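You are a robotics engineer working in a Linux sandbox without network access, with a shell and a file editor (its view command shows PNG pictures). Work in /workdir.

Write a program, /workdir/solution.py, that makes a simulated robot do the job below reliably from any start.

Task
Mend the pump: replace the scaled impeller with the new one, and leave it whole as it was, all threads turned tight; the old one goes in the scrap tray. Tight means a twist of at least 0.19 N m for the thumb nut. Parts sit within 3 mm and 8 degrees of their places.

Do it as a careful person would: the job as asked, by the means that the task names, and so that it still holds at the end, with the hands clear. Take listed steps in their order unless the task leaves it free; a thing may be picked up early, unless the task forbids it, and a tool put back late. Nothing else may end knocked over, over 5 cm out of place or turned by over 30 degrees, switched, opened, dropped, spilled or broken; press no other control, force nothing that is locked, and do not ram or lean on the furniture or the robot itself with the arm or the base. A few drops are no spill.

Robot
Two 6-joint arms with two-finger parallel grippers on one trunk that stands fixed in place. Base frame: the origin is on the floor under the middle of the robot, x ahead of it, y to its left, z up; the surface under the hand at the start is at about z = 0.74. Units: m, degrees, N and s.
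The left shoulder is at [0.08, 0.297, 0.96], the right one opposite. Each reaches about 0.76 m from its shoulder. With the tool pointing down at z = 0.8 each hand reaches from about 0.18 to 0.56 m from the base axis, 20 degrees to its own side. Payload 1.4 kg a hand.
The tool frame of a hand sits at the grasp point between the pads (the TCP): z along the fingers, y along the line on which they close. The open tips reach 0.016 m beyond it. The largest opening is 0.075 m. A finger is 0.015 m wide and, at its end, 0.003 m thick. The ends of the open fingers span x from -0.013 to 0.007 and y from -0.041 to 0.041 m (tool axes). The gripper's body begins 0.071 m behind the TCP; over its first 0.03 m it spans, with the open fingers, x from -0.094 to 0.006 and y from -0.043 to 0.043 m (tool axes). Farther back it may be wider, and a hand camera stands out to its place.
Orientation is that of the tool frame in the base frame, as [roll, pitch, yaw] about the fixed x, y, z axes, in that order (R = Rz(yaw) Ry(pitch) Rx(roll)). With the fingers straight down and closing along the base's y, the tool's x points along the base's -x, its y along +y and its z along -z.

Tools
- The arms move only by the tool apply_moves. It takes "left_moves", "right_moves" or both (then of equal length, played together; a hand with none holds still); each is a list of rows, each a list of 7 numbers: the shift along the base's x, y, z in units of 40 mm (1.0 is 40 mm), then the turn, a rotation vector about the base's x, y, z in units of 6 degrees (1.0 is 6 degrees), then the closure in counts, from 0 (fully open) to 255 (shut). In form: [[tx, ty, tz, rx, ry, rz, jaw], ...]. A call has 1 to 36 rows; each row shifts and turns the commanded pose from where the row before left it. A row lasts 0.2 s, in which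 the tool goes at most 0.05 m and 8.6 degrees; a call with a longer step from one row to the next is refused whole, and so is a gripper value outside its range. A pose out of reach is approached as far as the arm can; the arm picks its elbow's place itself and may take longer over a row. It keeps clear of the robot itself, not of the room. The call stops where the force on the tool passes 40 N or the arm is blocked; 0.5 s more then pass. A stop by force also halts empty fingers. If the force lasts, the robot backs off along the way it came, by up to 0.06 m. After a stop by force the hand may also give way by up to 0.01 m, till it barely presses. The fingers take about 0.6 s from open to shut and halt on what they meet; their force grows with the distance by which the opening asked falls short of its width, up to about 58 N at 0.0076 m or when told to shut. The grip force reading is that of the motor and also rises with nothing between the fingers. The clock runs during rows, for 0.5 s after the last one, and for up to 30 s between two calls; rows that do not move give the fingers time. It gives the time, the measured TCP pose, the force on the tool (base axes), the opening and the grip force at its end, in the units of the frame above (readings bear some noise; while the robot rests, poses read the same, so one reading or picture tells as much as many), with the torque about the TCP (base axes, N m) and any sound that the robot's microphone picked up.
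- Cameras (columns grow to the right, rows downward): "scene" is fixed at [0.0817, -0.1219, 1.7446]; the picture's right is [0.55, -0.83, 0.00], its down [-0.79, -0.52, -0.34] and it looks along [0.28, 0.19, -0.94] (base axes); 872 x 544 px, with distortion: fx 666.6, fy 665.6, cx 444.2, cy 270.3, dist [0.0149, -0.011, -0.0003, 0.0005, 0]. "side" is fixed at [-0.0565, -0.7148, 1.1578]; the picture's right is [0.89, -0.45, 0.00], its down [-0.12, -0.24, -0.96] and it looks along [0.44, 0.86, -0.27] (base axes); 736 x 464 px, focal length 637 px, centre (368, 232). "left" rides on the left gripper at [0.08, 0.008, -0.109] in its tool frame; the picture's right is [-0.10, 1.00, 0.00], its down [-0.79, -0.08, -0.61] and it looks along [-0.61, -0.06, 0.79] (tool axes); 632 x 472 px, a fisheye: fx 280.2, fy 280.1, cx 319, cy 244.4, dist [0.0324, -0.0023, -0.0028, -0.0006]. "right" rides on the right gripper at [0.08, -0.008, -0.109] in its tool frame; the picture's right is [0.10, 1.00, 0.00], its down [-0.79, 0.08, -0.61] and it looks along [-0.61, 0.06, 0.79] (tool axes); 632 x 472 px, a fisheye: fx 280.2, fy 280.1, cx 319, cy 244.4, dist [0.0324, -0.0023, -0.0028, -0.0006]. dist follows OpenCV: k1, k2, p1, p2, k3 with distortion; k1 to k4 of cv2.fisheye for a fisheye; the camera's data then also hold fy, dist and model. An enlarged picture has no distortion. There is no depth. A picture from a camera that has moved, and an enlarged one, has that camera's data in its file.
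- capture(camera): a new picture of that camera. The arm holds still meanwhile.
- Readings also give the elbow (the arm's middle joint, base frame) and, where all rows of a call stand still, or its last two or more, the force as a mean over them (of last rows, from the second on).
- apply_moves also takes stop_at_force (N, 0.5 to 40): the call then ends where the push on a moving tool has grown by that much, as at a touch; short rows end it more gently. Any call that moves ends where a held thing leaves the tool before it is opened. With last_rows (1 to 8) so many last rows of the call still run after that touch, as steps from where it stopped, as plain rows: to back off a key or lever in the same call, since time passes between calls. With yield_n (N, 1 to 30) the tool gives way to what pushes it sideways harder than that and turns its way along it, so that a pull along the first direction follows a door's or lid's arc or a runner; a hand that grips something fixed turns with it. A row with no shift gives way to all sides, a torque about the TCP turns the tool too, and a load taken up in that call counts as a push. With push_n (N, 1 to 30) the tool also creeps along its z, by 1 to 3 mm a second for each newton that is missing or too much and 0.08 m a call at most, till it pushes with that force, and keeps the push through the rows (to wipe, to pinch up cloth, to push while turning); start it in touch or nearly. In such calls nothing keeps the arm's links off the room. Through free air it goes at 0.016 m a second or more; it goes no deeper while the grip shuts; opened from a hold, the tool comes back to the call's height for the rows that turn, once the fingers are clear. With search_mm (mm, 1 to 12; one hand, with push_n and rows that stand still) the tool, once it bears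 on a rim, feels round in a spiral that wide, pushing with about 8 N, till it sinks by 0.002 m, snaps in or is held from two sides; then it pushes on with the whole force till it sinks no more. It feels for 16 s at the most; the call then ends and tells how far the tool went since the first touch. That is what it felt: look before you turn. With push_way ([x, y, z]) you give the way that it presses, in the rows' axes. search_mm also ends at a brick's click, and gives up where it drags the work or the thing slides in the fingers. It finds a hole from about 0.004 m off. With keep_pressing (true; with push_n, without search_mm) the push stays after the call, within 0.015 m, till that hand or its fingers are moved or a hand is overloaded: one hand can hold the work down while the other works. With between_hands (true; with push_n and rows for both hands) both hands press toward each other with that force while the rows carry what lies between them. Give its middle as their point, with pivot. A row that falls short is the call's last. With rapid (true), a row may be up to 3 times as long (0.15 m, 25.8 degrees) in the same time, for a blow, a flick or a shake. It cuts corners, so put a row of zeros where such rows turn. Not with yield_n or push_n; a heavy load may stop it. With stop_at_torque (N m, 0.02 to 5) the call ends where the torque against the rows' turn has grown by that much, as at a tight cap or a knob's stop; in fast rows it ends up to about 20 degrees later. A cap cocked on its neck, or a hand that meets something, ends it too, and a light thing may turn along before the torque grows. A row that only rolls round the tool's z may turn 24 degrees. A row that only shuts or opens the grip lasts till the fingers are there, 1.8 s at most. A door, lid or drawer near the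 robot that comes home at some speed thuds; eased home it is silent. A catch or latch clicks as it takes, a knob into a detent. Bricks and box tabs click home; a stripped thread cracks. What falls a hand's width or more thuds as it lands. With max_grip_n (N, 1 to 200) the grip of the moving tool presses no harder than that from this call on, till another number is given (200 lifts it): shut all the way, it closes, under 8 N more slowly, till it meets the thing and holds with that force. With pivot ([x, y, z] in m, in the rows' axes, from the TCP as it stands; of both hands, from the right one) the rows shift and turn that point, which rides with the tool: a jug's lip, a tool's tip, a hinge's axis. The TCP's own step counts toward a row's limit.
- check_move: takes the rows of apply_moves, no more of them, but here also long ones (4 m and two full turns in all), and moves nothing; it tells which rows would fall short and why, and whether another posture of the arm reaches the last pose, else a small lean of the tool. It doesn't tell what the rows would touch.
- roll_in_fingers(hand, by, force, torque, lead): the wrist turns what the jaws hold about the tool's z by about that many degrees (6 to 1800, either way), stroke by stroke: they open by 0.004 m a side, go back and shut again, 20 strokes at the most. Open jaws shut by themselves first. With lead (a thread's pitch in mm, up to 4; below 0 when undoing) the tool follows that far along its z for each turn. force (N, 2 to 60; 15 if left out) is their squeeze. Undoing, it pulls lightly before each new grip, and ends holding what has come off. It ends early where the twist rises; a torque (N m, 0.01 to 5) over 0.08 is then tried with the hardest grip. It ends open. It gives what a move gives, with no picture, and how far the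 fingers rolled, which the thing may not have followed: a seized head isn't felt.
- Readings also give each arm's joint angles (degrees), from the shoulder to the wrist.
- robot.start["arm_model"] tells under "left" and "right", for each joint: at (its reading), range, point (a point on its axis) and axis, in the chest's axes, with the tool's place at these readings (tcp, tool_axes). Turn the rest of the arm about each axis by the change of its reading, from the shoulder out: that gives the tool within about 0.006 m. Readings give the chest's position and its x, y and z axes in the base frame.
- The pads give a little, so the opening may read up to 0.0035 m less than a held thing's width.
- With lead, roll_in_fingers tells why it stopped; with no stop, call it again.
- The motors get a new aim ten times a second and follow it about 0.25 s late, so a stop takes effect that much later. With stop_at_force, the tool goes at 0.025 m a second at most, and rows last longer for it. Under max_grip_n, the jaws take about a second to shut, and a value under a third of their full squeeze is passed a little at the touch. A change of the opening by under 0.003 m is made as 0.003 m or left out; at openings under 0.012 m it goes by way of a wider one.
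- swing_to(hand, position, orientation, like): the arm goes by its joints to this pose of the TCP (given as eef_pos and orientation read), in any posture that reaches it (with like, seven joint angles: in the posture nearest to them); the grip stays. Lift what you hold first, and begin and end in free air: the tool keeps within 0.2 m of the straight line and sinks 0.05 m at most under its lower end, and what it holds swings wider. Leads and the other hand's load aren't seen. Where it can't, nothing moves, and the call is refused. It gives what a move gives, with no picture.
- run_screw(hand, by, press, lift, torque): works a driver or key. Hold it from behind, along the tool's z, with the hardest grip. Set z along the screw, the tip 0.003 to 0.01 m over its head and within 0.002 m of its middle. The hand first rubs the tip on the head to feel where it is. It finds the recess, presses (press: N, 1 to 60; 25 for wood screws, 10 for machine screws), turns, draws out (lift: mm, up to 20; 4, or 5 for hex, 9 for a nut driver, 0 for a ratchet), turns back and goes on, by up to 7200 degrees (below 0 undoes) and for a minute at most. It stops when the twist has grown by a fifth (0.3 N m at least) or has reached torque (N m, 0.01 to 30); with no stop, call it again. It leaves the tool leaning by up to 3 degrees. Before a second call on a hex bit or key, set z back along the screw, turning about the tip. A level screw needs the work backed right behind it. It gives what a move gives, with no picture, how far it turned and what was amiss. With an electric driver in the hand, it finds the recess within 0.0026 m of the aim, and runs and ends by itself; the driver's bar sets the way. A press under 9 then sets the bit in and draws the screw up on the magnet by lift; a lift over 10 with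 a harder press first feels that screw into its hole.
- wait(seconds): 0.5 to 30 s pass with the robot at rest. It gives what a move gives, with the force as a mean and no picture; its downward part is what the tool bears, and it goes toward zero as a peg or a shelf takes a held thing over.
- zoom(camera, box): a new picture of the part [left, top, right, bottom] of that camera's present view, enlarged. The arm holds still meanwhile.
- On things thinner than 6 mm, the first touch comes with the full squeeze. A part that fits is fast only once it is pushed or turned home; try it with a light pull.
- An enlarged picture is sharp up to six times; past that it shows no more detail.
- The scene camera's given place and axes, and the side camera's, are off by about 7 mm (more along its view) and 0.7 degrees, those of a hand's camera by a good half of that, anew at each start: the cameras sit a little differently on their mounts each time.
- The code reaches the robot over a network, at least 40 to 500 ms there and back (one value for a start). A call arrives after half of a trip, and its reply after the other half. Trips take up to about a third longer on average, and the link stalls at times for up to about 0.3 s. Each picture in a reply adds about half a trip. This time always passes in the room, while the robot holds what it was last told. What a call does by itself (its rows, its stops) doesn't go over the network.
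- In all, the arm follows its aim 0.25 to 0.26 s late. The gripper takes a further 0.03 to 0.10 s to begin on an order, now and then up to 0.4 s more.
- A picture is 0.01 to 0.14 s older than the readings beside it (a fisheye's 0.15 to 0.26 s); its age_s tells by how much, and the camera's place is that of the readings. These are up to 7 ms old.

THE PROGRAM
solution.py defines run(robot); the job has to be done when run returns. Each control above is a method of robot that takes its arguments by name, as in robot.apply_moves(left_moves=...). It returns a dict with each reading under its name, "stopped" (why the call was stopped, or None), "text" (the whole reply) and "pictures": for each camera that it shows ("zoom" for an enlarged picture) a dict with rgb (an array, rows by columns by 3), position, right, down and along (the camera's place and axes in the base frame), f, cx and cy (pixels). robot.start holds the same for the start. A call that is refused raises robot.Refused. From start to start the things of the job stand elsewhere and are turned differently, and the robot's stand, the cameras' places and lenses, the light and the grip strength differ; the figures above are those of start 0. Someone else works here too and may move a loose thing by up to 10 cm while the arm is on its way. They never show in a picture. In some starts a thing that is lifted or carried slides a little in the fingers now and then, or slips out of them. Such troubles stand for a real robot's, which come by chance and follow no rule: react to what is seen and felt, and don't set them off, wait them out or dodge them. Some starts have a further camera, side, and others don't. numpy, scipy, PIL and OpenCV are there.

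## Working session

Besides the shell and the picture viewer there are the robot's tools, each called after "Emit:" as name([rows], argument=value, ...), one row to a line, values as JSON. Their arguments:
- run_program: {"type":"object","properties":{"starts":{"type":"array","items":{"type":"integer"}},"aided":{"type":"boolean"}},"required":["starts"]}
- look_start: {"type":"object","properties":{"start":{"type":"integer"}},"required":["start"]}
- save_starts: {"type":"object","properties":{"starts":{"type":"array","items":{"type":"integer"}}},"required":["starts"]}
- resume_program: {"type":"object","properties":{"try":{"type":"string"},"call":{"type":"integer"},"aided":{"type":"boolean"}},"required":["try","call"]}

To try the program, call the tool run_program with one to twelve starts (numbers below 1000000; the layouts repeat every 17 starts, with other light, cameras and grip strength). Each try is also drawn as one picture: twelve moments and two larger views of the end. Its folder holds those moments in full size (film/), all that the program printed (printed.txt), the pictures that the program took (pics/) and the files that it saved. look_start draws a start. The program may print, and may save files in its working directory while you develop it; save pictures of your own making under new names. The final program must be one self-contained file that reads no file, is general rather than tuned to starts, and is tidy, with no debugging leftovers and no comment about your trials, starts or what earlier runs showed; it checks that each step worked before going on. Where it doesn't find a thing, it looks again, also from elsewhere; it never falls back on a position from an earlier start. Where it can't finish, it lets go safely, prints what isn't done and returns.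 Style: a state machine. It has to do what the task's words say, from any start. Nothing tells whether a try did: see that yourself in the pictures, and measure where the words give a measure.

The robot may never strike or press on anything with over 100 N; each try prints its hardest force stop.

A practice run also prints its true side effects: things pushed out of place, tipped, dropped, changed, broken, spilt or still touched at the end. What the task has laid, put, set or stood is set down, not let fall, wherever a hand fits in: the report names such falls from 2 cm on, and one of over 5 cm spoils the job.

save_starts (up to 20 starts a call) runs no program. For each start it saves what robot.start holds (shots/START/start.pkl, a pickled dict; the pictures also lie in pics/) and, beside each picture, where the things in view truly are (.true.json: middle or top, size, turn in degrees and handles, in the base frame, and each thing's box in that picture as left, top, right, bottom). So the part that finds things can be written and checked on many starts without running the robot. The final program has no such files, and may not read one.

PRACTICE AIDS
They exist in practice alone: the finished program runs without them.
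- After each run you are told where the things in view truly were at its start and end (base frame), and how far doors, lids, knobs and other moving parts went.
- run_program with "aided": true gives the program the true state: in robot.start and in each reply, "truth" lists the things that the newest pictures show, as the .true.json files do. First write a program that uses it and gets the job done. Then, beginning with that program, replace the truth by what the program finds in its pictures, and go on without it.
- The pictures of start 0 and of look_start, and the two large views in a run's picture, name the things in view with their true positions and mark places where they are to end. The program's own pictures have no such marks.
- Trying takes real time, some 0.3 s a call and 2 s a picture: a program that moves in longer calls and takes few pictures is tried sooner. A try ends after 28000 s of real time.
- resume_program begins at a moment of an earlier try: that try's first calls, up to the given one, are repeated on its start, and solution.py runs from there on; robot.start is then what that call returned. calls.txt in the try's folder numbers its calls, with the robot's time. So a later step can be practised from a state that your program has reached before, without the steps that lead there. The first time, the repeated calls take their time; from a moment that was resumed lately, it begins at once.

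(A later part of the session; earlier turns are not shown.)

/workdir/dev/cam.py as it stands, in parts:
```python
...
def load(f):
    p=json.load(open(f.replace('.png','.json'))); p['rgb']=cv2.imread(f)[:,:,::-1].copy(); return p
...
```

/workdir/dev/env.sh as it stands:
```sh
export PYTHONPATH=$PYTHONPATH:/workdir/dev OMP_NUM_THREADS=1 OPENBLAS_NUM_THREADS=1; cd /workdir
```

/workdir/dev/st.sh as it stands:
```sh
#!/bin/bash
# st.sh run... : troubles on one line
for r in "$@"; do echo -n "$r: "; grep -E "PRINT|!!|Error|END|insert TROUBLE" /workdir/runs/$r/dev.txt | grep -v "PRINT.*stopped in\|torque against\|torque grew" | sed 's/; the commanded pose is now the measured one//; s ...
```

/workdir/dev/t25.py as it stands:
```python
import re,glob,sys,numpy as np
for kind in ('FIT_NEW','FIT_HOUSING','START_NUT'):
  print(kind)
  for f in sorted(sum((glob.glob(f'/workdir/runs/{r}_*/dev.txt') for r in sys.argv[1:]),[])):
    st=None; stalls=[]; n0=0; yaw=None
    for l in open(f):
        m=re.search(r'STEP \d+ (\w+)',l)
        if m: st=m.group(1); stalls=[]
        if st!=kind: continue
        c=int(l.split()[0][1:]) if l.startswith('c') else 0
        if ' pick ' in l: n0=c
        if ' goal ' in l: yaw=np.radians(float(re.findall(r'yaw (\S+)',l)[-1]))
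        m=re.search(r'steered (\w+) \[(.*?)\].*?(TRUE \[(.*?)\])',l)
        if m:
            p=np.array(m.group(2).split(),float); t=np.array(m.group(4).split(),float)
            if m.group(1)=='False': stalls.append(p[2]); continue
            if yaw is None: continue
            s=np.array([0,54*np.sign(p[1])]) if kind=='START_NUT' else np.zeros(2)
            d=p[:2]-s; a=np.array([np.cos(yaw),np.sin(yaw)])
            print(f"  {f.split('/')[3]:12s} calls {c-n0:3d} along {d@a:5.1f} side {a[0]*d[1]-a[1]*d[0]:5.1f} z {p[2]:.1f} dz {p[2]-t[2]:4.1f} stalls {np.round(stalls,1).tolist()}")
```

Emit:
run_program(starts=[36,37,38,39,40,41,42,43,44,45,46,47], aided=true)

```text
start 36: the program ran to its end; ended at 810 s after 448 calls; force stops 0; side effects: none; picture: runs/036_start36/film.png
truly, at the start (base frame, m): new impeller middle [0.325, -0.17, 0.752], turned 114.0 degrees; pump housing middle [0.446, -0.005, 0.851], turned -90.0 degrees; thumb nut middle [0.46, 0.049, 0.864], turned -90.0 degrees; thumb nut middle [0.46, -0.059, 0.864], turned -90.0 degrees; scaled impeller middle [0.46, -0.005, 0.839], turned -90.0 degrees; pump scrap top [0.46, 0.163, 0.744], turned -92.0 degrees; scrap tray middle [0.46, 0.163, 0.752], turned -92.0 degrees; red plug middle [0.239, -0.324, 0.748], turned 0.0 degrees; blue plug middle [0.327, -0.334, 0.748], turned 0.0 degrees; green plug middle [0.371, -0.349, 0.748], turned 0.0 degrees; white plug middle [0.283, -0.369, 0.748], turned 0.0 degrees; yellow plug middle [0.195, -0.354, 0.748], turned 0.0 degrees; bearing ring middle [0.495, 0.3, 0.746], turned 90.0 degrees; strainer basket middle [0.575, 0.292, 0.767], turned -65.0 degrees; short spray arm middle [0.56, 0.377, 0.753], turned -1.0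 degrees
truly, at the end (base frame, m): new impeller middle [0.46, -0.005, 0.839], turned 90.0 degrees; pump housing middle [0.447, -0.005, 0.851], turned -90.0 degrees; thumb nut middle [0.46, 0.049, 0.864], turned 33.0 degrees; thumb nut middle [0.46, -0.059, 0.864], turned -119.0 degrees; scaled impeller middle [0.461, 0.165, 0.756], turned -61.0 degrees; pump scrap top [0.46, 0.163, 0.744], turned -92.0 degrees; white plug middle [0.283, -0.369, 0.748], turned 0.0 degrees; yellow plug middle [0.195, -0.354, 0.748], turned 0.0 degrees; red plug middle [0.239, -0.324, 0.748], turned 0.0 degrees; blue plug middle [0.327, -0.334, 0.748], turned 0.0 degrees; green plug middle [0.371, -0.349, 0.748], turned 0.0 degrees; bearing ring middle [0.495, 0.3, 0.746], turned 90.0 degrees; short spray arm middle [0.56, 0.377, 0.753], turned -1.0 degrees

start 37: the program ran to its end; ended at 809 s after 447 calls; force stops 0; side effects: none; picture: runs/036_start37/film.png
truly, at the start (base frame, m): new impeller middle [0.36, -0.129, 0.752], turned -86.0 degrees; pump housing middle [0.446, -0.055, 0.851], turned -90.0 degrees; thumb nut middle [0.46, -0.001, 0.864], turned -90.0 degrees; thumb nut middle [0.46, -0.109, 0.864], turned -90.0 degrees; scaled impeller middle [0.46, -0.055, 0.839], turned -90.0 degrees; pump scrap top [0.46, 0.113, 0.744], turned -92.0 degrees; bearing ring middle [0.495, 0.25, 0.746], turned 90.0 degrees; red plug middle [0.239, -0.374, 0.748], turned 0.0 degrees; blue plug middle [0.327, -0.384, 0.748], turned 0.0 degrees; scrap tray middle [0.46, 0.113, 0.752], turned -92.0 degrees; green plug middle [0.371, -0.399, 0.748], turned 0.0 degrees; short spray arm middle [0.56, 0.327, 0.753], turned -1.0 degrees; white plug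 middle [0.283, -0.419, 0.748], turned 0.0 degrees; strainer basket middle [0.575, 0.242, 0.767], turned -65.0 degrees; yellow plug middle [0.195, -0.404, 0.748], turned 0.0 degrees; filter cylinder middle [0.665, 0.245, 0.774], turned -90.0 degrees
truly, at the end (base frame, m): new impeller middle [0.46, -0.055, 0.839], turned -90.0 degrees; pump housing middle [0.446, -0.055, 0.851], turned -90.0 degrees; thumb nut middle [0.46, -0.001, 0.864], turned -92.0 degrees; thumb nut middle [0.46, -0.109, 0.864], turned -141.0 degrees; scaled impeller middle [0.459, 0.115, 0.756], turned -77.0 degrees; pump scrap top [0.46, 0.113, 0.744], turned -92.0 degrees; white plug middle [0.283, -0.419, 0.748], turned 0.0 degrees; yellow plug middle [0.195, -0.404, 0.748], turned 0.0 degrees; red plug middle [0.239, -0.374, 0.748], turned 0.0 degrees; blue plug middle [0.327, -0.384, 0.748], turned 0.0 degrees; green plug middle [0.371, -0.399, 0.748], turned 0.0 degrees; bearing ring middle [0.495, 0.25, 0.746], turned 90.0 degrees; short spray arm middle [0.56, 0.327, 0.753], turned -1.0 degrees

start 38: the program ran to its end; ended at 1013 s after 446 calls; force stops 0; side effects: none; picture: runs/036_start38/film.png
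truly, at the start (base frame, m): new impeller middle [0.431, -0.151, 0.752], turned -160.0 degrees; pump housing middle [0.446, -0.005, 0.851], turned -90.0 degrees; thumb nut middle [0.46, 0.049, 0.864], turned -90.0 degrees; thumb nut middle [0.46, -0.059, 0.864], turned -90.0 degrees; scaled impeller middle [0.46, -0.005, 0.839], turned -90.0 degrees; pump scrap top [0.46, 0.163, 0.744], turned -92.0 degrees; red plug middle [0.239, -0.324, 0.748], turned 0.0 degrees; scrap tray middle [0.46, 0.163, 0.752], turned -92.0 degrees; blue plug middle [0.327, -0.334, 0.748], turned 0.0 degrees; yellow plug middle [0.195, -0.354, 0.748], turned 0.0 degrees; white plug middle [0.283, -0.369, 0.748], turned 0.0 degrees; green plug middle [0.371, -0.349, 0.748], turned 0.0 degrees; bearing ring middle [0.495, 0.3, 0.746], turned 90.0 degrees
truly, at the end (base frame, m): new impeller middle [0.46, -0.005, 0.839], turned 179.0 degrees; pump housing middle [0.447, -0.005, 0.851], turned -90.0 degrees; thumb nut middle [0.46, 0.049, 0.864], turned -119.0 degrees; thumb nut middle [0.46, -0.059, 0.864], turned -144.0 degrees; scaled impeller middle [0.461, 0.162, 0.756], turned -62.0 degrees; pump scrap top [0.46, 0.163, 0.744], turned -92.0 degrees; white plug middle [0.283, -0.369, 0.748], turned 0.0 degrees; yellow plug middle [0.195, -0.354, 0.748], turned 0.0 degrees; red plug middle [0.239, -0.324, 0.748], turned 0.0 degrees; blue plug middle [0.327, -0.334, 0.748], turned 0.0 degrees; green plug middle [0.371, -0.349, 0.748], turned 0.0 degrees; bearing ring middle [0.495, 0.3, 0.746], turned 90.0 degrees; short spray arm middle [0.56, 0.377, 0.753], turned -1.0 degrees; strainer basket middle [0.575, 0.292, 0.767], turned -65.0 degrees

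start 39: the program ran to its end; ended at 878 s after 495 calls; force stops 0; side effects: none; picture: runs/036_start39/film.png
truly, at the start (base frame, m): new impeller middle [0.525, -0.189, 0.752], turned 132.0 degrees; pump housing middle [0.446, -0.005, 0.851], turned -90.0 degrees; thumb nut middle [0.46, 0.049, 0.864], turned -90.0 degrees; thumb nut middle [0.46, -0.059, 0.864], turned -90.0 degrees; scaled impeller middle [0.46, -0.005, 0.839], turned -90.0 degrees; pump scrap top [0.46, 0.163, 0.744], turned -92.0 degrees; scrap tray middle [0.46, 0.163, 0.752], turned -92.0 degrees; red plug middle [0.239, -0.324, 0.748], turned 0.0 degrees; blue plug middle [0.327, -0.334, 0.748], turned 0.0 degrees; green plug middle [0.371, -0.349, 0.748], turned 0.0 degrees; white plug middle [0.283, -0.369, 0.748], turned 0.0 degrees; yellow plug middle [0.195, -0.354, 0.748], turned 0.0 degrees; bearing ring middle [0.495, 0.3, 0.746], turned 90.0 degrees; strainer basket middle [0.575, 0.292, 0.767], turned -65.0 degrees; short spray arm middle [0.56, 0.377, 0.753], turned -1.0 degrees
truly, at the end (base frame, m): new impeller middle [0.46, -0.005, 0.839], turned 179.0 degrees; pump housing middle [0.447, -0.005, 0.851], turned -90.0 degrees; thumb nut middle [0.46, 0.049, 0.864], turned -125.0 degrees; thumb nut middle [0.46, -0.059, 0.864], turned -137.0 degrees; scaled impeller middle [0.462, 0.163, 0.756], turned -62.0 degrees; pump scrap top [0.46, 0.163, 0.744], turned -92.0 degrees; white plug middle [0.283, -0.369, 0.748], turned 0.0 degrees; yellow plug middle [0.195, -0.354, 0.748], turned 0.0 degrees; red plug middle [0.239, -0.324, 0.748], turned 0.0 degrees; blue plug middle [0.327, -0.334, 0.748], turned 0.0 degrees; green plug middle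 [0.371, -0.349, 0.748], turned 0.0 degrees; bearing ring middle [0.495, 0.3, 0.746], turned 90.0 degrees; short spray arm middle [0.56, 0.377, 0.753], turned -1.0 degrees

start 40: the program ran to its end; ended at 864 s after 479 calls; force stops 0; side effects: none; picture: runs/036_start40/film.png
truly, at the start (base frame, m): new impeller middle [0.509, -0.142, 0.752], turned 35.0 degrees; pump housing middle [0.446, -0.005, 0.851], turned -90.0 degrees; thumb nut middle [0.46, 0.049, 0.864], turned -90.0 degrees; thumb nut middle [0.46, -0.059, 0.864], turned -90.0 degrees; scaled impeller middle [0.46, -0.005, 0.839], turned -90.0 degrees; pump scrap top [0.46, 0.163, 0.744], turned -92.0 degrees; red plug middle [0.239, -0.324, 0.748], turned 0.0 degrees; scrap tray middle [0.46, 0.163, 0.752], turned -92.0 degrees; blue plug middle [0.327, -0.334, 0.748], turned 0.0 degrees; yellow plug middle [0.195, -0.354, 0.748], turned 0.0 degrees; white plug middle [0.283, -0.369, 0.748], turned 0.0 degrees; green plug middle [0.371, -0.349, 0.748], turned 0.0 degrees; bearing ring middle [0.495, 0.3, 0.746], turned 90.0 degrees
truly, at the end (base frame, m): new impeller middle [0.46, -0.005, 0.839], turned 89.0 degrees; pump housing middle [0.446, -0.004, 0.851], turned -90.0 degrees; thumb nut middle [0.46, 0.049, 0.864], turned -127.0 degrees; thumb nut middle [0.46, -0.059, 0.864], turned -136.0 degrees; scaled impeller middle [0.46, 0.164, 0.756], turned -61.0 degrees; pump scrap top [0.46, 0.163, 0.744], turned -92.0 degrees; white plug middle [0.283, -0.369, 0.748], turned 0.0 degrees; yellow plug middle [0.195, -0.354, 0.748], turned 0.0 degrees; red plug middle [0.239, -0.324, 0.748], turned 0.0 degrees; blue plug middle [0.327, -0.334, 0.748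], turned 0.0 degrees; green plug middle [0.371, -0.349, 0.748], turned 0.0 degrees; bearing ring middle [0.495, 0.3, 0.746], turned 90.0 degrees; short spray arm middle [0.56, 0.377, 0.753], turned -1.0 degrees; strainer basket middle [0.575, 0.292, 0.767], turned -65.0 degrees

start 41: the program ran to its end; ended at 873 s after 469 calls; force stops 0; side effects: none; picture: runs/036_start41/film.png
truly, at the start (base frame, m): new impeller middle [0.396, -0.261, 0.752], turned -33.0 degrees; pump housing middle [0.446, -0.055, 0.851], turned -90.0 degrees; thumb nut middle [0.46, -0.001, 0.864], turned -90.0 degrees; thumb nut middle [0.46, -0.109, 0.864], turned -90.0 degrees; scaled impeller middle [0.46, -0.055, 0.839], turned -90.0 degrees; pump scrap top [0.491, 0.087, 0.744], turned 98.0 degrees; bearing ring middle [0.495, 0.25, 0.746], turned 90.0 degrees; red plug middle [0.239, -0.374, 0.748], turned 0.0 degrees; blue plug middle [0.327, -0.384, 0.748], turned 0.0 degrees; short spray arm middle [0.56, 0.327, 0.753], turned -1.0 degrees; strainer basket middle [0.575, 0.242, 0.767], turned -65.0 degrees; green plug middle [0.371, -0.399, 0.748], turned 0.0 degrees; white plug middle [0.283, -0.419, 0.748], turned 0.0 degrees; yellow plug middle [0.195, -0.404, 0.748], turned 0.0 degrees; scrap tray middle [0.491, 0.087, 0.752], turned 98.0 degrees; filter cylinder middle [0.665, 0.245, 0.774], turned -90.0 degrees
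truly, at the end (base frame, m): new impeller middle [0.46, -0.055, 0.839], turned -1.0 degrees; pump housing middle [0.447, -0.055, 0.851], turned -90.0 degrees; thumb nut middle [0.46, -0.001, 0.864], turned -90.0 degrees; thumb nut middle [0.46, -0.109, 0.864], turned -124.0 degrees; scaled impeller middle [0.495, 0.088, 0.756], turned -66.0 degrees; pump scrap top [0.491, 0.087, 0.744], turned 98.0 degrees; white plug middle [0.283, -0.419, 0.748], turned 0.0 degrees; yellow plug middle [0.195, -0.404, 0.748], turned 0.0 degrees; red plug middle [0.239, -0.374, 0.748], turned 0.0 degrees; blue plug middle [0.327, -0.384, 0.748], turned 0.0 degrees; green plug middle [0.371, -0.399, 0.748], turned 0.0 degrees; bearing ring middle [0.495, 0.25, 0.746], turned 90.0 degrees; short spray arm middle [0.56, 0.327, 0.753], turned -1.0 degrees

start 42: the program ran to its end; ended at 906 s after 494 calls; force stops 0; side effects: none; picture: runs/036_start42/film.png
truly, at the start (base frame, m): new impeller middle [0.36, 0.019, 0.752], turned 79.0 degrees; pump housing middle [0.446, 0.045, 0.851], turned -90.0 degrees; thumb nut middle [0.46, 0.099, 0.864], turned -90.0 degrees; thumb nut middle [0.46, -0.009, 0.864], turned -90.0 degrees; scaled impeller middle [0.46, 0.045, 0.839], turned -90.0 degrees; pump scrap top [0.46, 0.213, 0.744], turned -92.0 degrees; red plug middle [0.239, -0.274, 0.748], turned 0.0 degrees; scrap tray middle [0.46, 0.213, 0.752], turned -92.0 degrees; blue plug middle [0.327, -0.284, 0.748], turned 0.0 degrees; yellow plug middle [0.195, -0.304, 0.748], turned 0.0 degrees; white plug middle [0.283, -0.319, 0.748], turned 0.0 degrees; green plug middle [0.371, -0.299, 0.748], turned 0.0 degrees; bearing ring middle [0.495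, 0.35, 0.746], turned 90.0 degrees; strainer basket middle [0.575, 0.342, 0.767], turned -65.0 degrees; leaflet middle [0.663, -0.015, 0.873], turned -87.0 degrees
truly, at the end (base frame, m): new impeller middle [0.46, 0.045, 0.839], turned 91.0 degrees; pump housing middle [0.446, 0.045, 0.851], turned -90.0 degrees; thumb nut middle [0.46, 0.099, 0.864], turned -138.0 degrees; thumb nut middle [0.46, -0.009, 0.864], turned -143.0 degrees; scaled impeller middle [0.458, 0.212, 0.756], turned -62.0 degrees; pump scrap top [0.46, 0.213, 0.744], turned -92.0 degrees; white plug middle [0.283, -0.319, 0.748], turned 0.0 degrees; yellow plug middle [0.195, -0.304, 0.748], turned 0.0 degrees; blue plug middle [0.327, -0.284, 0.748], turned 0.0 degrees; green plug middle [0.371, -0.299, 0.748], turned 0.0 degrees; red plug middle [0.239, -0.274, 0.748], turned 0.0 degrees; bearing ring middle [0.495, 0.35, 0.746], turned 90.0 degrees; short spray arm middle [0.56, 0.427, 0.753], turned -1.0 degrees; strainer basket middle [0.575, 0.342, 0.767], turned -65.0 degrees; scrap tray middle [0.46, 0.213, 0.752], turned -92.0 degrees

start 43: the program ran to its end; ended at 799 s after 452 calls; force stops 0; side effects: none; picture: runs/036_start43/film.png
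truly, at the start (base frame, m): new impeller middle [0.356, -0.19, 0.752], turned 68.0 degrees; pump housing middle [0.446, -0.005, 0.851], turned -90.0 degrees; thumb nut middle [0.46, 0.049, 0.864], turned -90.0 degrees; thumb nut middle [0.46, -0.059, 0.864], turned -90.0 degrees; scaled impeller middle [0.46, -0.005, 0.839], turned -90.0 degrees; pump scrap top [0.46, 0.163, 0.744], turned -92.0 degrees; red plug middle [0.239, -0.324, 0.748], turned 0.0 degrees; scrap tray middle [0.46, 0.163, 0.752], turned -92.0 degrees; blue plug middle [0.327, -0.334, 0.748], turned 0.0 degrees; yellow plug middle [0.195, -0.354, 0.748], turned 0.0 degrees; white plug middle [0.283, -0.369, 0.748], turned 0.0 degrees; green plug middle [0.371, -0.349, 0.748], turned 0.0 degrees; bearing ring middle [0.495, 0.3, 0.746], turned 90.0 degrees
truly, at the end (base frame, m): new impeller middle [0.46, -0.005, 0.839], turned 90.0 degrees; pump housing middle [0.446, -0.005, 0.851], turned -90.0 degrees; thumb nut middle [0.46, 0.049, 0.864], turned -127.0 degrees; thumb nut middle [0.46, -0.059, 0.864], turned -87.0 degrees; scaled impeller middle [0.461, 0.162, 0.756], turned -62.0 degrees; pump scrap top [0.46, 0.163, 0.744], turned -92.0 degrees; white plug middle [0.283, -0.369, 0.748], turned 0.0 degrees; yellow plug middle [0.195, -0.354, 0.748], turned 0.0 degrees; red plug middle [0.239, -0.324, 0.748], turned 0.0 degrees; blue plug middle [0.327, -0.334, 0.748], turned 0.0 degrees; green plug middle [0.371, -0.349, 0.748], turned 0.0 degrees; bearing ring middle [0.495, 0.3, 0.746], turned 90.0 degrees; short spray arm middle [0.56, 0.377, 0.753], turned -1.0 degrees

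start 44: the program ran to its end; ended at 835 s after 502 calls; force stops 0; side effects: none; picture: runs/036_start44/film.png
truly, at the start (base frame, m): new impeller middle [0.429, -0.224, 0.752], turned 31.0 degrees; pump housing middle [0.446, -0.055, 0.851], turned -90.0 degrees; thumb nut middle [0.46, -0.001, 0.864], turned -90.0 degrees; thumb nut middle [0.46, -0.109, 0.864], turned -90.0 degrees; scaled impeller middle [0.46, -0.055, 0.839], turned -90.0 degrees; pump scrap top [0.46, 0.113, 0.744], turned -92.0 degrees; bearing ring middle [0.495, 0.25, 0.746], turned 90.0 degrees; red plug middle [0.239, -0.374, 0.748], turned 0.0 degrees; blue plug middle [0.327, -0.384, 0.748], turned 0.0 degrees; scrap tray middle [0.46, 0.113, 0.752], turned -92.0 degrees; green plug middle [0.371, -0.399, 0.748], turned 0.0 degrees; short spray arm middle [0.56, 0.327, 0.753], turned -1.0 degrees; strainer basket middle [0.575, 0.242, 0.767], turned -65.0 degrees; white plug middle [0.283, -0.419, 0.748], turned 0.0 degrees; yellow plug middle [0.195, -0.404, 0.748], turned 0.0 degrees; filter cylinder middle [0.665, 0.245, 0.774], turned -90.0 degrees
truly, at the end (base frame, m): new impeller middle [0.46, -0.055, 0.839], turned 90.0 degrees; pump housing middle [0.447, -0.055, 0.851], turned -90.0 degrees; thumb nut middle [0.46, -0.001, 0.864], turned -146.0 degrees; thumb nut middle [0.46, -0.109, 0.864], turned -132.0 degrees; scaled impeller middle [0.461, 0.114, 0.756], turned -77.0 degrees; pump scrap top [0.46, 0.113, 0.744], turned -92.0 degrees; white plug middle [0.283, -0.419, 0.748], turned 0.0 degrees; yellow plug middle [0.195, -0.404, 0.748], turned 0.0 degrees; red plug middle [0.239, -0.374, 0.748], turned 0.0 degrees; blue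 plug middle [0.327, -0.384, 0.748], turned 0.0 degrees; green plug middle [0.371, -0.399, 0.748], turned 0.0 degrees; short spray arm middle [0.56, 0.327, 0.753], turned -1.0 degrees; bearing ring middle [0.495, 0.25, 0.746], turned 90.0 degrees

start 45: the program ran to its end; ended at 985 s after 473 calls; force stops 0; side effects: none; picture: runs/036_start45/film.png
truly, at the start (base frame, m): new impeller middle [0.345, -0.017, 0.752], turned 42.0 degrees; pump housing middle [0.446, -0.055, 0.851], turned -90.0 degrees; thumb nut middle [0.46, -0.001, 0.864], turned -90.0 degrees; thumb nut middle [0.46, -0.109, 0.864], turned -90.0 degrees; scaled impeller middle [0.46, -0.055, 0.839], turned -90.0 degrees; pump scrap top [0.46, 0.113, 0.744], turned -92.0 degrees; scrap tray middle [0.46, 0.113, 0.752], turned -92.0 degrees; red plug middle [0.239, -0.374, 0.748], turned 0.0 degrees; blue plug middle [0.327, -0.384, 0.748], turned 0.0 degrees; green plug middle [0.371, -0.399, 0.748], turned 0.0 degrees; white plug middle [0.283, -0.419, 0.748], turned 0.0 degrees; bearing ring middle [0.495, 0.25, 0.746], turned 90.0 degrees; yellow plug middle [0.195, -0.404, 0.748], turned 0.0 degrees; strainer basket middle [0.575, 0.242, 0.767], turned -65.0 degrees
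truly, at the end (base frame, m): new impeller middle [0.46, -0.055, 0.839], turned 0.0 degrees; pump housing middle [0.447, -0.055, 0.851], turned -90.0 degrees; thumb nut middle [0.46, -0.001, 0.864], turned -73.0 degrees; thumb nut middle [0.46, -0.109, 0.864], turned -144.0 degrees; scaled impeller middle [0.461, 0.112, 0.756], turned -77.0 degrees; pump scrap top [0.46, 0.113, 0.744], turned -92.0 degrees; white plug middle [0.283, -0.419, 0.748], turned 0.0 degrees; yellow plug middle [0.195, -0.404, 0.748], turned 0.0 degrees; red plug middle [0.239, -0.374, 0.748], turned 0.0 degrees; blue plug middle [0.327, -0.384, 0.748], turned 0.0 degrees; green plug middle [0.371, -0.399, 0.748], turned 0.0 degrees; bearing ring middle [0.495, 0.25, 0.746], turned 90.0 degrees; short spray arm middle [0.56, 0.327, 0.753], turned -1.0 degrees

start 46: the program ran to its end; ended at 873 s after 445 calls; force stops 0; side effects: none; picture: runs/036_start46/film.png
truly, at the start (base frame, m): new impeller middle [0.316, -0.184, 0.752], turned -125.0 degrees; pump housing middle [0.446, -0.055, 0.851], turned -90.0 degrees; thumb nut middle [0.46, -0.001, 0.864], turned -90.0 degrees; thumb nut middle [0.46, -0.109, 0.864], turned -90.0 degrees; scaled impeller middle [0.46, -0.055, 0.839], turned -90.0 degrees; pump scrap top [0.484, 0.091, 0.744], turned 101.0 degrees; bearing ring middle [0.495, 0.25, 0.746], turned 90.0 degrees; short spray arm middle [0.56, 0.327, 0.753], turned -1.0 degrees; strainer basket middle [0.575, 0.242, 0.767], turned -65.0 degrees; red plug middle [0.239, -0.374, 0.748], turned 0.0 degrees; scrap tray middle [0.484, 0.091, 0.752], turned 101.0 degrees; blue plug middle [0.327, -0.384, 0.748], turned 0.0 degrees; yellow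 plug middle [0.195, -0.404, 0.748], turned 0.0 degrees; white plug middle [0.283, -0.419, 0.748], turned 0.0 degrees; green plug middle [0.371, -0.399, 0.748], turned 0.0 degrees; filter cylinder middle [0.665, 0.245, 0.774], turned -90.0 degrees
truly, at the end (base frame, m): new impeller middle [0.46, -0.055, 0.839], turned -90.0 degrees; pump housing middle [0.446, -0.055, 0.851], turned -90.0 degrees; thumb nut middle [0.46, -0.001, 0.864], turned -81.0 degrees; thumb nut middle [0.46, -0.109, 0.864], turned -120.0 degrees; scaled impeller middle [0.485, 0.092, 0.756], turned -78.0 degrees; pump scrap top [0.484, 0.091, 0.744], turned 101.0 degrees; white plug middle [0.283, -0.419, 0.748], turned 0.0 degrees; yellow plug middle [0.195, -0.404, 0.748], turned 0.0 degrees; red plug middle [0.239, -0.374, 0.748], turned 0.0 degrees; blue plug middle [0.327, -0.384, 0.748], turned 0.0 degrees; green plug middle [0.371, -0.399, 0.748], turned 0.0 degrees; bearing ring middle [0.495, 0.25, 0.746], turned 90.0 degrees; short spray arm middle [0.56, 0.327, 0.753], turned -1.0 degrees

start 47: the program ran to its end; ended at 933 s after 474 calls; force stops 0; side effects: none; picture: runs/036_start47/film.png
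truly, at the start (base frame, m): new impeller middle [0.324, -0.266, 0.752], turned 24.0 degrees; pump housing middle [0.446, -0.055, 0.851], turned -90.0 degrees; thumb nut middle [0.46, -0.001, 0.864], turned -90.0 degrees; thumb nut middle [0.46, -0.109, 0.864], turned -90.0 degrees; scaled impeller middle [0.46, -0.055, 0.839], turned -90.0 degrees; pump scrap top [0.46, 0.113, 0.744], turned -92.0 degrees; red plug middle [0.239, -0.374, 0.748], turned 0.0 degrees; blue plug middle [0.327, -0.384, 0.748], turned 0.0 degrees; scrap tray middle [0.46, 0.113, 0.752], turned -92.0 degrees; yellow plug middle [0.195, -0.404, 0.748], turned 0.0 degrees; white plug middle [0.283, -0.419, 0.748], turned 0.0 degrees; green plug middle [0.371, -0.399, 0.748], turned 0.0 degrees; bearing ring middle [0.495, 0.25, 0.746], turned 90.0 degrees; strainer basket middle [0.575, 0.242, 0.767], turned -65.0 degrees; leaflet middle [0.657, -0.073, 0.873], turned -83.0 degrees
truly, at the end (base frame, m): new impeller middle [0.46, -0.055, 0.839], turned 90.0 degrees; pump housing middle [0.447, -0.055, 0.851], turned -90.0 degrees; thumb nut middle [0.46, -0.001, 0.864], turned -49.0 degrees; thumb nut middle [0.46, -0.109, 0.864], turned -128.0 degrees; scaled impeller middle [0.461, 0.115, 0.756], turned -62.0 degrees; pump scrap top [0.46, 0.113, 0.744], turned -92.0 degrees; white plug middle [0.283, -0.419, 0.748], turned 0.0 degrees; yellow plug middle [0.195, -0.404, 0.748], turned 0.0 degrees; red plug middle [0.239, -0.374, 0.748], turned 0.0 degrees; blue plug middle [0.327, -0.384, 0.748], turned 0.0 degrees; green plug middle [0.371, -0.399, 0.748], turned 0.0 degrees; bearing ring middle [0.495, 0.25, 0.746], turned 90.0 degrees; short spray arm middle [0.56, 0.327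, 0.753], turned -1.0 degrees
```

```bash
cd /workdir; . dev/env.sh; for s in 36 37 38 39 40 41 42 43 44 45 46 47; do dev/st.sh 036_start$s; done; python dev/t25.py $(for s in 36 37 38 39 40 41 42 43 44 45 46 47; do echo 036_start$s; done) | tail -30
```

```text
036_start36: c448 END DONE cpu 96 | 
036_start37: c447 END DONE cpu 96 | 
036_start38: c446 END DONE cpu 93 | 
036_start39: c495 END DONE cpu 92 | 
036_start40: c180 !! (left: arm was blocked | c181 !! (left: arm was blocked | c182 !! (left: arm was blocked | c479 END DONE cpu 105 | 
036_start41: c469 END DONE cpu 109 | 
036_start42: c494 END DONE cpu 91 | 
036_start43: c452 END DONE cpu 90 | 
036_start44: c502 END DONE cpu 104 | 
036_start45: c179 !! (left: arm was blocked | c180 !! (left: arm was blocked | c473 END DONE cpu 101 | 
036_start46: c445 END DONE cpu 97 | 
036_start47: c474 END DONE cpu 86 | 
FIT_NEW
FIT_HOUSING
START_NUT
```

```bash
cd /workdir; for s in 36 37 38 39 40 41 42 43 44 45 46 47; do echo -n "$s: "; grep -E "wring|STEP" runs/036_start$s/dev.txt | awk '/STEP/{if(l!="")printf "%s | ", l; l=""} /wring/{for(i=1;i<=NF;i++) if($i=="net") l=l" "$(i+1)} END{print l}'; done; ls runs/036_start36; cat runs/036_start36/printed.txt | head
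```

```text
36:  0.49 |  0.18 0.32 |  0.33 | 
37:  0.26 0.28 0.44 |  0.22 0.31 |  0.24 0.33 | 
38:  0.24 0.19 0.17 0.35 |  0.19 0.29 |  0.14 0.33 | 
39:  0.36 |  0.20 0.22 0.20 0.27 0.32 |  0.22 0.27 0.39 | 
40:  0.21 0.29 |  0.16 0.21 0.26 0.29 0.40 |  0.18 0.23 0.35 | 
41:  0.22 0.32 |  0.16 0.22 0.30 |  0.24 0.33 | 
42:  0.39 |  0.17 0.23 0.46 |  0.34 | 
43:  0.23 0.37 |  0.18 0.31 |  0.25 0.20 0.32 | 
44:  0.28 0.37 |  0.16 0.28 0.45 |  0.26 0.39 | 
45:  0.18 0.25 0.37 |  0.23 0.25 0.20 0.27 0.35 |  0.23 0.38 | 
46:  0.18 0.22 0.27 0.22 0.39 |  0.17 0.24 0.32 |  0.18 0.21 0.32 | 
47:  0.23 0.36 |  0.14 0.28 0.26 0.38 |  0.27 0.32 | 
calls.pkl
calls.txt
ck
dev.txt
film
film.png
ov
pics
printed.txt
solution.py
```

```bash
cd /workdir; . dev/env.sh; cat dev/t25.py; python - <<'E'
import pickle
for s in (36,37,43,47,44):
    L=pickle.load(open(f'runs/036_start{s}/calls.pkl','rb'))
    T=[(c,r['truth']) for c,n,k,r in L if r.get('truth')]
    first=[x for x in T[0][1] if x['name']=='thumb nut']
    last=None
    for c,t in T[::-1]:
        n=[x for x in t if x['name']=='thumb nut']
        if len(n)==2: last=n;break
    print(s)
    if s==36: print(first[0])
    for x in first+last: print('  ',x['centre'],x['foot_top_z'],x['yaw'],x.get('tilt'))
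E
```

```text
import re,glob,sys,numpy as np
for kind in ('FIT_NEW','FIT_HOUSING','START_NUT'):
  print(kind)
  for f in sorted(sum((glob.glob(f'/workdir/runs/{r}_*/dev.txt') for r in sys.argv[1:]),[])):
    st=None; stalls=[]; n0=0; yaw=None
    for l in open(f):
        m=re.search(r'STEP \d+ (\w+)',l)
        if m: st=m.group(1); stalls=[]
        if st!=kind: continue
        c=int(l.split()[0][1:]) if l.startswith('c') else 0
        if ' pick ' in l: n0=c
        if ' goal ' in l: yaw=np.radians(float(re.findall(r'yaw (\S+)',l)[-1]))
        m=re.search(r'steered (\w+) \[(.*?)\].*?(TRUE \[(.*?)\])',l)
        if m:
            p=np.array(m.group(2).split(),float); t=np.array(m.group(4).split(),float)
            if m.group(1)=='False': stalls.append(p[2]); continue
            if yaw is None: continue
            s=np.array([0,54*np.sign(p[1])]) if kind=='START_NUT' else np.zeros(2)
            d=p[:2]-s; a=np.array([np.cos(yaw),np.sin(yaw)])
            print(f"  {f.split('/')[3]:12s} calls {c-n0:3d} along {d@a:5.1f} side {a[0]*d[1]-a[1]*d[0]:5.1f} z {p[2]:.1f} dz {p[2]-t[2]:4.1f} stalls {np.round(stalls,1).tolist()}")
36
{'name': 'thumb nut', 'centre': [0.46, 0.049, 0.864], 'size': [0.026, 0.026, 0.016], 'yaw': -90.0, 'tilt': 0, 'foot_top_z': [0.856, 0.871]}
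   [0.46, 0.049, 0.864] [0.856, 0.871] -90.0 0
   [0.46, -0.059, 0.864] [0.856, 0.871] -90.0 0
   [0.46, 0.049, 0.864] [0.856, 0.871] 33.0 0
   [0.46, -0.059, 0.864] [0.856, 0.871] -119.0 0
37
   [0.46, -0.001, 0.864] [0.856, 0.871] -90.0 0
   [0.46, -0.109, 0.864] [0.856, 0.871] -90.0 0
   [0.46, -0.001, 0.864] [0.856, 0.871] -92.0 0
   [0.46, -0.109, 0.864] [0.856, 0.871] -141.0 0
43
   [0.46, 0.049, 0.864] [0.856, 0.871] -90.0 0
   [0.46, -0.059, 0.864] [0.856, 0.871] -90.0 0
   [0.46, 0.049, 0.864] [0.856, 0.871] -127.0 0
   [0.46, -0.059, 0.864] [0.856, 0.871] -87.0 0
47
   [0.46, -0.001, 0.864] [0.856, 0.871] -90.0 0
   [0.46, -0.109, 0.864] [0.856, 0.871] -90.0 0
   [0.46, -0.001, 0.864] [0.856, 0.871] -49.0 0
   [0.46, -0.109, 0.864] [0.856, 0.871] -128.0 0
44
   [0.46, -0.001, 0.864] [0.856, 0.871] -90.0 0
   [0.46, -0.109, 0.864] [0.856, 0.871] -90.0 0
   [0.46, -0.001, 0.864] [0.856, 0.871] -146.0 0
   [0.46, -0.109, 0.864] [0.856, 0.871] -132.0 0
```

```bash
cd /workdir; grep -n "STEP" runs/036_start36/dev.txt | cut -c1-60; awk '/START_NUT/{f=1} f' runs/036_start36/dev.txt | cut -c1-190 | head -90
```

```text
1:c0 t0 STEP 0 FIND_PUMP cpu 1
3:c4 t6 STEP 1 FIND_PARTS cpu 5
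6:c7 t6 STEP 2 CALIBRATE cpu 24
15:c40 t81 STEP 3 UNSCREW_NUT cpu 28
41:c90 t195 STEP 4 UNSCREW_NUT cpu 32
67:c140 t301 STEP 5 LIFT_HOUSING cpu 35
78:c162 t331 STEP 6 SCRAP_OLD cpu 38
89:c186 t361 STEP 7 FIT_NEW cpu 43
106:c215 t400 STEP 8 FIT_HOUSING cpu 49
129:c264 t453 STEP 9 START_NUT cpu 57
150:c303 t493 STEP 10 TIGHTEN_NUT cpu 64
173:c345 t618 STEP 11 START_NUT cpu 68
194:c386 t664 STEP 12 TIGHTEN_NUT cpu 75
218:c430 t784 STEP 13 TIGHTEN_NUT cpu 78
225:c444 t802 STEP 14 INSPECT cpu 81
226:c444 t802 STEP 15 FIND_PARTS cpu 81
c264 t453 STEP 9 START_NUT cpu 57
c264 t453   plan l grip 0 yaw -65.5 p 15.0 cpu 1.2
c267 t460   spot thumb nut  score 0.99 n 90 [-120.9  116.5   -0.2] lean 0.6 yaw -125.6  TRUE [-121.  116.    0.] tilt 0 yaw 96.0
c271 t464   pick l thumb nut True tip [-119.7  116.3    4. ] yaw -65.9 p 14.5 w 24.4 F [-0.  1.  1.] plan [-119.9  116.2    7. ]
c274 t468   hold  score 1.00 n 76 [ -0.   56.  148.8] lean 0.3 yaw -90.0 rel [ 0.3 -0.   9.4]  TRUE [  0.  56. 149.] tilt 1 yaw 132.0
c274 t468   goal [  0.   54.  116.1] lean 0.0 yaw -90.0 yaw -30.3 p 15.2
c275 t468   sight l True score 0.82 n 570 [-1.  -0.4  0.7 -0.1 -0.1 -0. ]
c279 t472   sight l True score 0.80 n 524 [ 0.3  0.5 -0.2  0.2 -0.   0.1]
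c280 t472   hold  score 0.97 n 76 [  0.8  55.9 135.7] lean 0.1 yaw -90.1 rel [ 0.6 -0.   9.1]  TRUE [  2.  56. 135.] tilt 0 yaw 132.0
c285 t477   align [  0.9  53.6 132.6] lean 0.6 yaw -90.3  TRUE [  2.  54. 132.] tilt 1 yaw 132.0
c288 t478   sight l True score 0.81 n 492 [ 0.1  0.3  0.1  0.  -0.  -0. ]
c288 t478   align [  0.4  53.7 130.3] lean 0.7 yaw -90.4  TRUE [  2.  54. 130.] tilt 1 yaw 132.0
c291 t481   sight l True score 0.80 n 454 [ 0.1 -0.3 -0.2 -0.   0.  -0.1]
c294 t484   align [ -0.4  54.2 124.6] lean 1.1 yaw -90.3  TRUE [  1.  54. 124.] tilt 1 yaw 132.0
c297 t486   sight l True score 0.79 n 441 [-0.2 -0.1  0.3  0.1 -0.1 -0. ]
c297 t486   steered True [ -1.4  54.2 122.5] lean 1.3 yaw -90.4  TRUE [  0.  54. 122.] tilt 0 yaw 132.0
c297 t486   insert  [ -1.4  54.2 122.5] lean 1.3 yaw -90.4 tip [  0.5  53.2 126.2] yaw -30.7 p 14.2 w 24.4 F [-3.  1.  1.]
c298 t490   press [ -0.1  55.4 123. ] lean 0.5 yaw -90.0 tip [  1.8  54.3 126.7] yaw -30.3 p 15.0 w 24.4 F [ 2. -2.  2.]
c299 t491   let_go [ -0.1  55.4 123. ] lean 0.5 yaw -90.0 tip [  2.3  54.1 126.7] yaw -30.2 p 15.1 w 38.2 F [ 3. -2.  1.]
c302 t493   sight l True score 0.82 n 481 [-0.4 -0.  -1.1  0.1  0.   0. ]
c303 t493   spot thumb nut  score 1.00 n 92 [ -0.8  54.  121.8] lean 0.3 yaw -90.0  TRUE [  0.  54. 122.] tilt 0 yaw 132.0
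c303 t493 STEP 10 TIGHTEN_NUT cpu 64
c303 t493   strokes left [  15.  -119.4   50.6] cpu 0.5
c306 t497   sight l True score 0.80 n 456 [ 0.9  1.7  0.1  0.1 -0.   0.2]
c307 t497   spot thumb nut  score 1.00 n 92 [ -1.   54.1 122.1] lean 0.3 yaw -90.0  TRUE [  0.  54. 122.] tilt 0 yaw 132.0
c310 t506   stroke l z 121.6 tz 0.11 net 0.04 drift [-0.2  0.2 -0.9] tip [ -1.4  52.9 129. ] yaw -118.9 p 15.1 w 24.4 F [ 0. -1.  3.]
c312 t514   stroke l z 121.1 tz 0.13 net 0.06 drift [-1.   0.4 -1.4] tip [ -2.1  53.3 126.4] yaw -119.1 p 15.1 w 24.8 F [-10.   4.   1.]
c314 t523   stroke l z 120.7 tz 0.1 net 0.03 drift [-0.4  0.2 -1.8] tip [ -1.3  54.2 126.1] yaw -118.9 p 14.7 w 24.4 F [-9.  5.  1.]
c316 t532   stroke l z 120.2 tz 0.11 net 0.04 drift [-0.7  1.1 -1.7] tip [ -1.7  53.3 125.8] yaw -119.0 p 15.2 w 24.6 F [-10.   5.  -0.]
c318 t540   stroke l z 119.7 tz 0.11 net 0.04 drift [-0.6  0.8 -1.8] tip [ -1.3  52.7 126.1] yaw -119.1 p 15.2 w 24.8 F [ 5. -4.  2.]
c320 t541   spot thumb nut  score 0.99 n 76 [ -0.5  54.3 118.9] lean 0.3 yaw -90.0  TRUE [  0.  54. 120.] tilt 0 yaw 3.0
c322 t549   stroke l z 118.5 tz 0.08 net 0.01 drift [-0.4  0.9 -1.5] tip [ -1.7  52.9 124.1] yaw -118.9 p 15.3 w 24.4 F [-8.  2. -0.]
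c324 t558   stroke l z 118.0 tz 0.14 net 0.07 drift [-0.   1.  -2.3] tip [ -1.8  53.  124.8] yaw -118.8 p 15.3 w 24.6 F [-12.   6.  -0.]
c326 t567   stroke l z 117.5 tz 0.12 net 0.05 drift [-0.1  0.6 -2.1] tip [ -2.   52.5 123.1] yaw -119.4 p 15.3 w 24.8 F [-13.   7.   0.]
c328 t576   stroke l z 117.0 tz 0.08 net 0.01 drift [-0.4  0.8 -1.4] tip [ -1.6  53.5 121.5] yaw -119.2 p 15.2 w 24.4 F [-14.   7.   0.]
c330 t585   stroke l z 116.6 tz 0.1 net 0.03 drift [ 0.1  0.5 -1.2] tip [ -1.6  53.3 121.9] yaw -119.0 p 15.2 w 24.4 F [-8.  4. -0.]
c332 t586   spot thumb nut  score 0.94 n 76 [ -0.9  54.4 116.4] lean 0.2 yaw -90.0  TRUE [  0.  54. 117.] tilt 0 yaw 231.0
c334 t595   stroke l z 116.1 tz 0.09 net 0.02 drift [-0.3  1.1 -1.5] tip [ -1.6  53.3 121.5] yaw -119.2 p 15.3 w 24.8 F [-6.  2.  0.]
c336 t604   stroke l z 116.1 tz 0.11 net 0.04 drift [-0.5  1.1 -1.5] tip [ -1.8  52.6 121.6] yaw -119.0 p 15.4 w 24.4 F [-6.  3.  0.]
c338 t612    !! stopped in row 10 (left hand): the torque grew by the amount asked; the commanded pose is now the measured one None
c338 t612   stroke l z 116.1 tz -0.27 net -0.35 drift [-0.3  1.2 -0.9] tip [  2.2  53.4 121. ] yaw -65.2 p 15.1 w 24.4 F [ 8. -3.  4.]
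c340 t614   wring l z 116.1 tz 0.56 net 0.49 drift [ 0.3  0.  -0.1] tip [ -0.8  54.  120.8] yaw -15.3 p 14.9 w 24.6 F [-7.  5.  0.]
c344 t618   sight l True score 0.84 n 545 [-0.6 -0.4 -0.6 -0.1  0.  -0.1]
c345 t618   spot thumb nut  score 0.99 n 91 [ -0.9  54.1 116. ] lean 0.4 yaw -90.0  TRUE [  0.  54. 116.] tilt 0 yaw 127.0
c345 t618 STEP 11 START_NUT cpu 68
c345 t618   plan r grip 0 yaw 52.7 p 10.0 cpu 1.3
c349 t631   spot thumb nut  score 1.00 n 87 [-136.4  -72.2   -1. ] lean 0.6 yaw -52.4  TRUE [-135.  -73.    0.] tilt 0 yaw 2.0
c352 t634   pick r thumb nut True tip [-134.5  -73.3    4. ] yaw 52.6 p 9.8 w 24.4 F [-1. -1.  3.] plan [-134.4  -71.9    5.3]
c355 t638   hold  score 1.00 n 74 [  1.3 -56.7 154. ] lean 0.5 yaw -75.5 rel [-0.4  0.  10.1]  TRUE [  2. -56. 154.] tilt 0 yaw -19.0
c355 t638   goal [  0.  -54.  116.1] lean 0.0 yaw -75.0 yaw 29.5 p 11.0
c356 t638   sight r True score 0.82 n 506 [-0.7  0.2 -0.   0.1 -0.2 -0. ]
c360 t642   sight r True score 0.83 n 418 [ 0.3 -0.4 -0.2 -0.1 -0.1 -0.1]
c361 t642   hold  score 1.00 n 74 [ -0.6 -55.7 135.4] lean 0.0 yaw -74.8 rel [-0.2  0.1  9.8]  TRUE [  1. -55. 135.] tilt 0 yaw -18.0
c367 t648   align [  1.4 -53.1 137.5] lean 0.8 yaw -74.5  TRUE [  3. -53. 137.] tilt 1 yaw -18.0
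c370 t649   sight r True score 0.83 n 400 [-1.  -1.2 -4.1 -0.3  0.6  0. ]
c371 t651   align [  0.3 -54.1 130.3] lean 0.6 yaw -74.6  TRUE [  2. -54. 130.] tilt 1 yaw -18.0
c374 t653   sight r True score 0.82 n 407 [ 0.3  0.2  0.3  0.1 -0.   0.1]
c377 t656   align [ -0.4 -54.1 126.9] lean 0.9 yaw -74.6  TRUE [  1. -54. 126.] tilt 1 yaw -18.0
c380 t658   sight r True score 0.82 n 355 [-0.1  0.1  0.1  0.  -0.   0.1]
c380 t658   steered True [ -1.2 -54.1 122.3] lean 1.3 yaw -74.5  TRUE [  0. -54. 122.] tilt 0 yaw -18.0
c380 t658   insert  [ -1.2 -54.1 122.3] lean 1.3 yaw -74.5 tip [ -0.4 -53.9 126.4] yaw 30.5 p 10.1 w 24.4 F [-6. -3. -1.]
c381 t662   press [ -0.6 -54.9 122.7] lean 0.7 yaw -74.9 tip [  0.1 -54.7 126.8] yaw 30.0 p 10.7 w 24.4 F [-8. -5. -2.]
c382 t662   let_go [ -0.6 -54.9 122.7] lean 0.7 yaw -74.9 tip [  2.5 -54.4 127. ] yaw 30.0 p 11.2 w 38.2 F [0. 0. 1.]
c385 t664   sight r True score 0.84 n 425 [-0.7 -0.  -0.1  0.2 -0.  -0. ]
c386 t664   spot thumb nut  score 0.99 n 88 [ -0.9 -54.3 122.2] lean 0.5 yaw -74.9  TRUE [  0. -54. 122.] tilt 0 yaw -19.0
c386 t664 STEP 12 TIGHTEN_NUT cpu 75
c386 t664   strokes right [ 20. -58. 112.] cpu 0.5
c389 t669   sight r True score 0.86 n 405 [-0.4 -0.7 -0.8  0.  -0.1 -0.1]
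c390 t669   spot thumb nut  score 1.00 n 94 [ -1.1 -54.3 122.2] lean 0.3 yaw -74.9  TRUE [  0. -54. 122.] tilt 0 yaw -19.0
c393 t677   stroke r z 121.7 tz 0.07 net 0.00 drift [ 0.4  1.5 -0.3] tip [ -0.6 -54.5 127.3] yaw -57.8 p 19.8 w 24.4 F [-13.  -9.   0.]
c395 t685   stroke r z 121.3 tz 0.08 net 0.01 drift [ 0.5  1.6 -0.8] tip [ -0.3 -54.9 126.8] yaw -57.8 p 20.0 w 24.8 F [-6. -5.  3.]
c397 t693   stroke r z 120.8 tz 0.03 net -0.04 drift [ 1.1  1.3 -1.1] tip [  0.1 -56.3 126.6] yaw -58.0 p 20.2 w 24.6 F [-10.  -8.   0.]
c399 t701   stroke r z 120.3 tz 0.04 net -0.03 drift [ 0.7  1.8 -0.8] tip [ -0.8 -54.4 125.9] yaw -58.0 p 19.8 w 24.4 F [-12.  -9.  -0.]
c401 t709   stroke r z 119.8 tz 0.08 net 0.01 drift [ 0.8  1.2 -0. ] tip [  0.3 -56.  124.1] yaw -57.9 p 20.2 w 24.8 F [-13. -10.  -0.]
c403 t710   spot thumb nut  score 0.98 n 78 [ -0.4 -54.  119.8] lean 0.2 yaw -74.9  TRUE [  0. -54. 120.] tilt 0 yaw 208.0
c405 t718   stroke r z 119.3 tz 0.02 net -0.05 drift [ 0.6  1.4 -0.9] tip [ -0.5 -54.6 126.3] yaw -57.8 p 19.8 w 24.6 F [-12. -10.   0.]
c407 t726   stroke r z 118.8 tz 0.06 net -0.01 drift [ 0.1  1.6 -0.9] tip [ -0.4 -55.1 124.4] yaw -58.0 p 20.1 w 24.4 F [-10.  -9.  -1.]
c409 t734   stroke r z 118.3 tz 0.1 net 0.03 drift [-0.   1.5 -0.9] tip [  0.1 -55.2 123.8] yaw -57.8 p 20.2 w 24.8 F [-5. -5. -0.]
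c411 t742   stroke r z 117.9 tz 0.15 net 0.08 drift [-0.5  1.5 -0.7] tip [ -0.8 -53.9 123. ] yaw -58.0 p 19.8 w 24.8 F [-3. -3.  0.]
c413 t750   stroke r z 117.4 tz 0.1 net 0.03 drift [-0.2  1.4 -0.1] tip [ -0.5 -54.9 122. ] yaw -58.2 p 20.0 w 24.4 F [-13.  -9.  -0.]
c415 t751   spot thumb nut  score 0.92 n 77 [ -0.3 -53.8 117. ] lean 0.2 yaw -74.9  TRUE [  0. -54. 117.] tilt 0 yaw 77.0
c417 t760   stroke r z 116.5 tz 0.1 net 0.03 drift [-0.4  1.3 -0.2] tip [  0.1 -54.8 122.5] yaw -57.9 p 20.1 w 24.8 F [3. 1. 1.]
c419 t768   stroke r z 116.1 tz 0.1 net 0.03 drift [-1.1  0.8 -0.4] tip [ -0.5 -54.5 121.5] yaw -58.0 p 20.0 w 24.8 F [-9. -7.  0.]
c421 t776    !! stopped in row 11 (right hand): the torque grew by the amount asked; the commanded pose is now the measured one None
c421 t776   stroke r z 116.1 tz -0.14 net -0.21 drift [-1.3  0.4 -0.6] tip [  0.4 -52.2 122.2] yaw -6.1 p 19.9 w 24.4 F [2. 2. 2.]
c424 t779   wring r z 116.1 tz 0.25 net 0.18 drift [0.8 0.1 1.8] tip [  0.8 -53.1 122.7] yaw 44.3 p 19.4 w 24.4 F [7. 3. 0.]
c425 t780   wring r z 116.1 tz 0.39 net 0.32 drift [0.8 0.1 1.8] tip [  1.  -53.3 122.6] yaw 39.8 p 19.4 w 24.4 F [6. 1. 1.]
c429 t784   sight r True score 0.83 n 371 [-0.1 -0.5 -0.4 -0.1 -0.1 -0.1]
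c430 t784   spot thumb nut  score 0.99 n 92 [ -0.8 -54.2 116. ] lean 0.3 yaw -74.9  TRUE [  0. -54. 116.] tilt 0 yaw -29.0
c430 t784 STEP 13 TIGHTEN_NUT cpu 78
```

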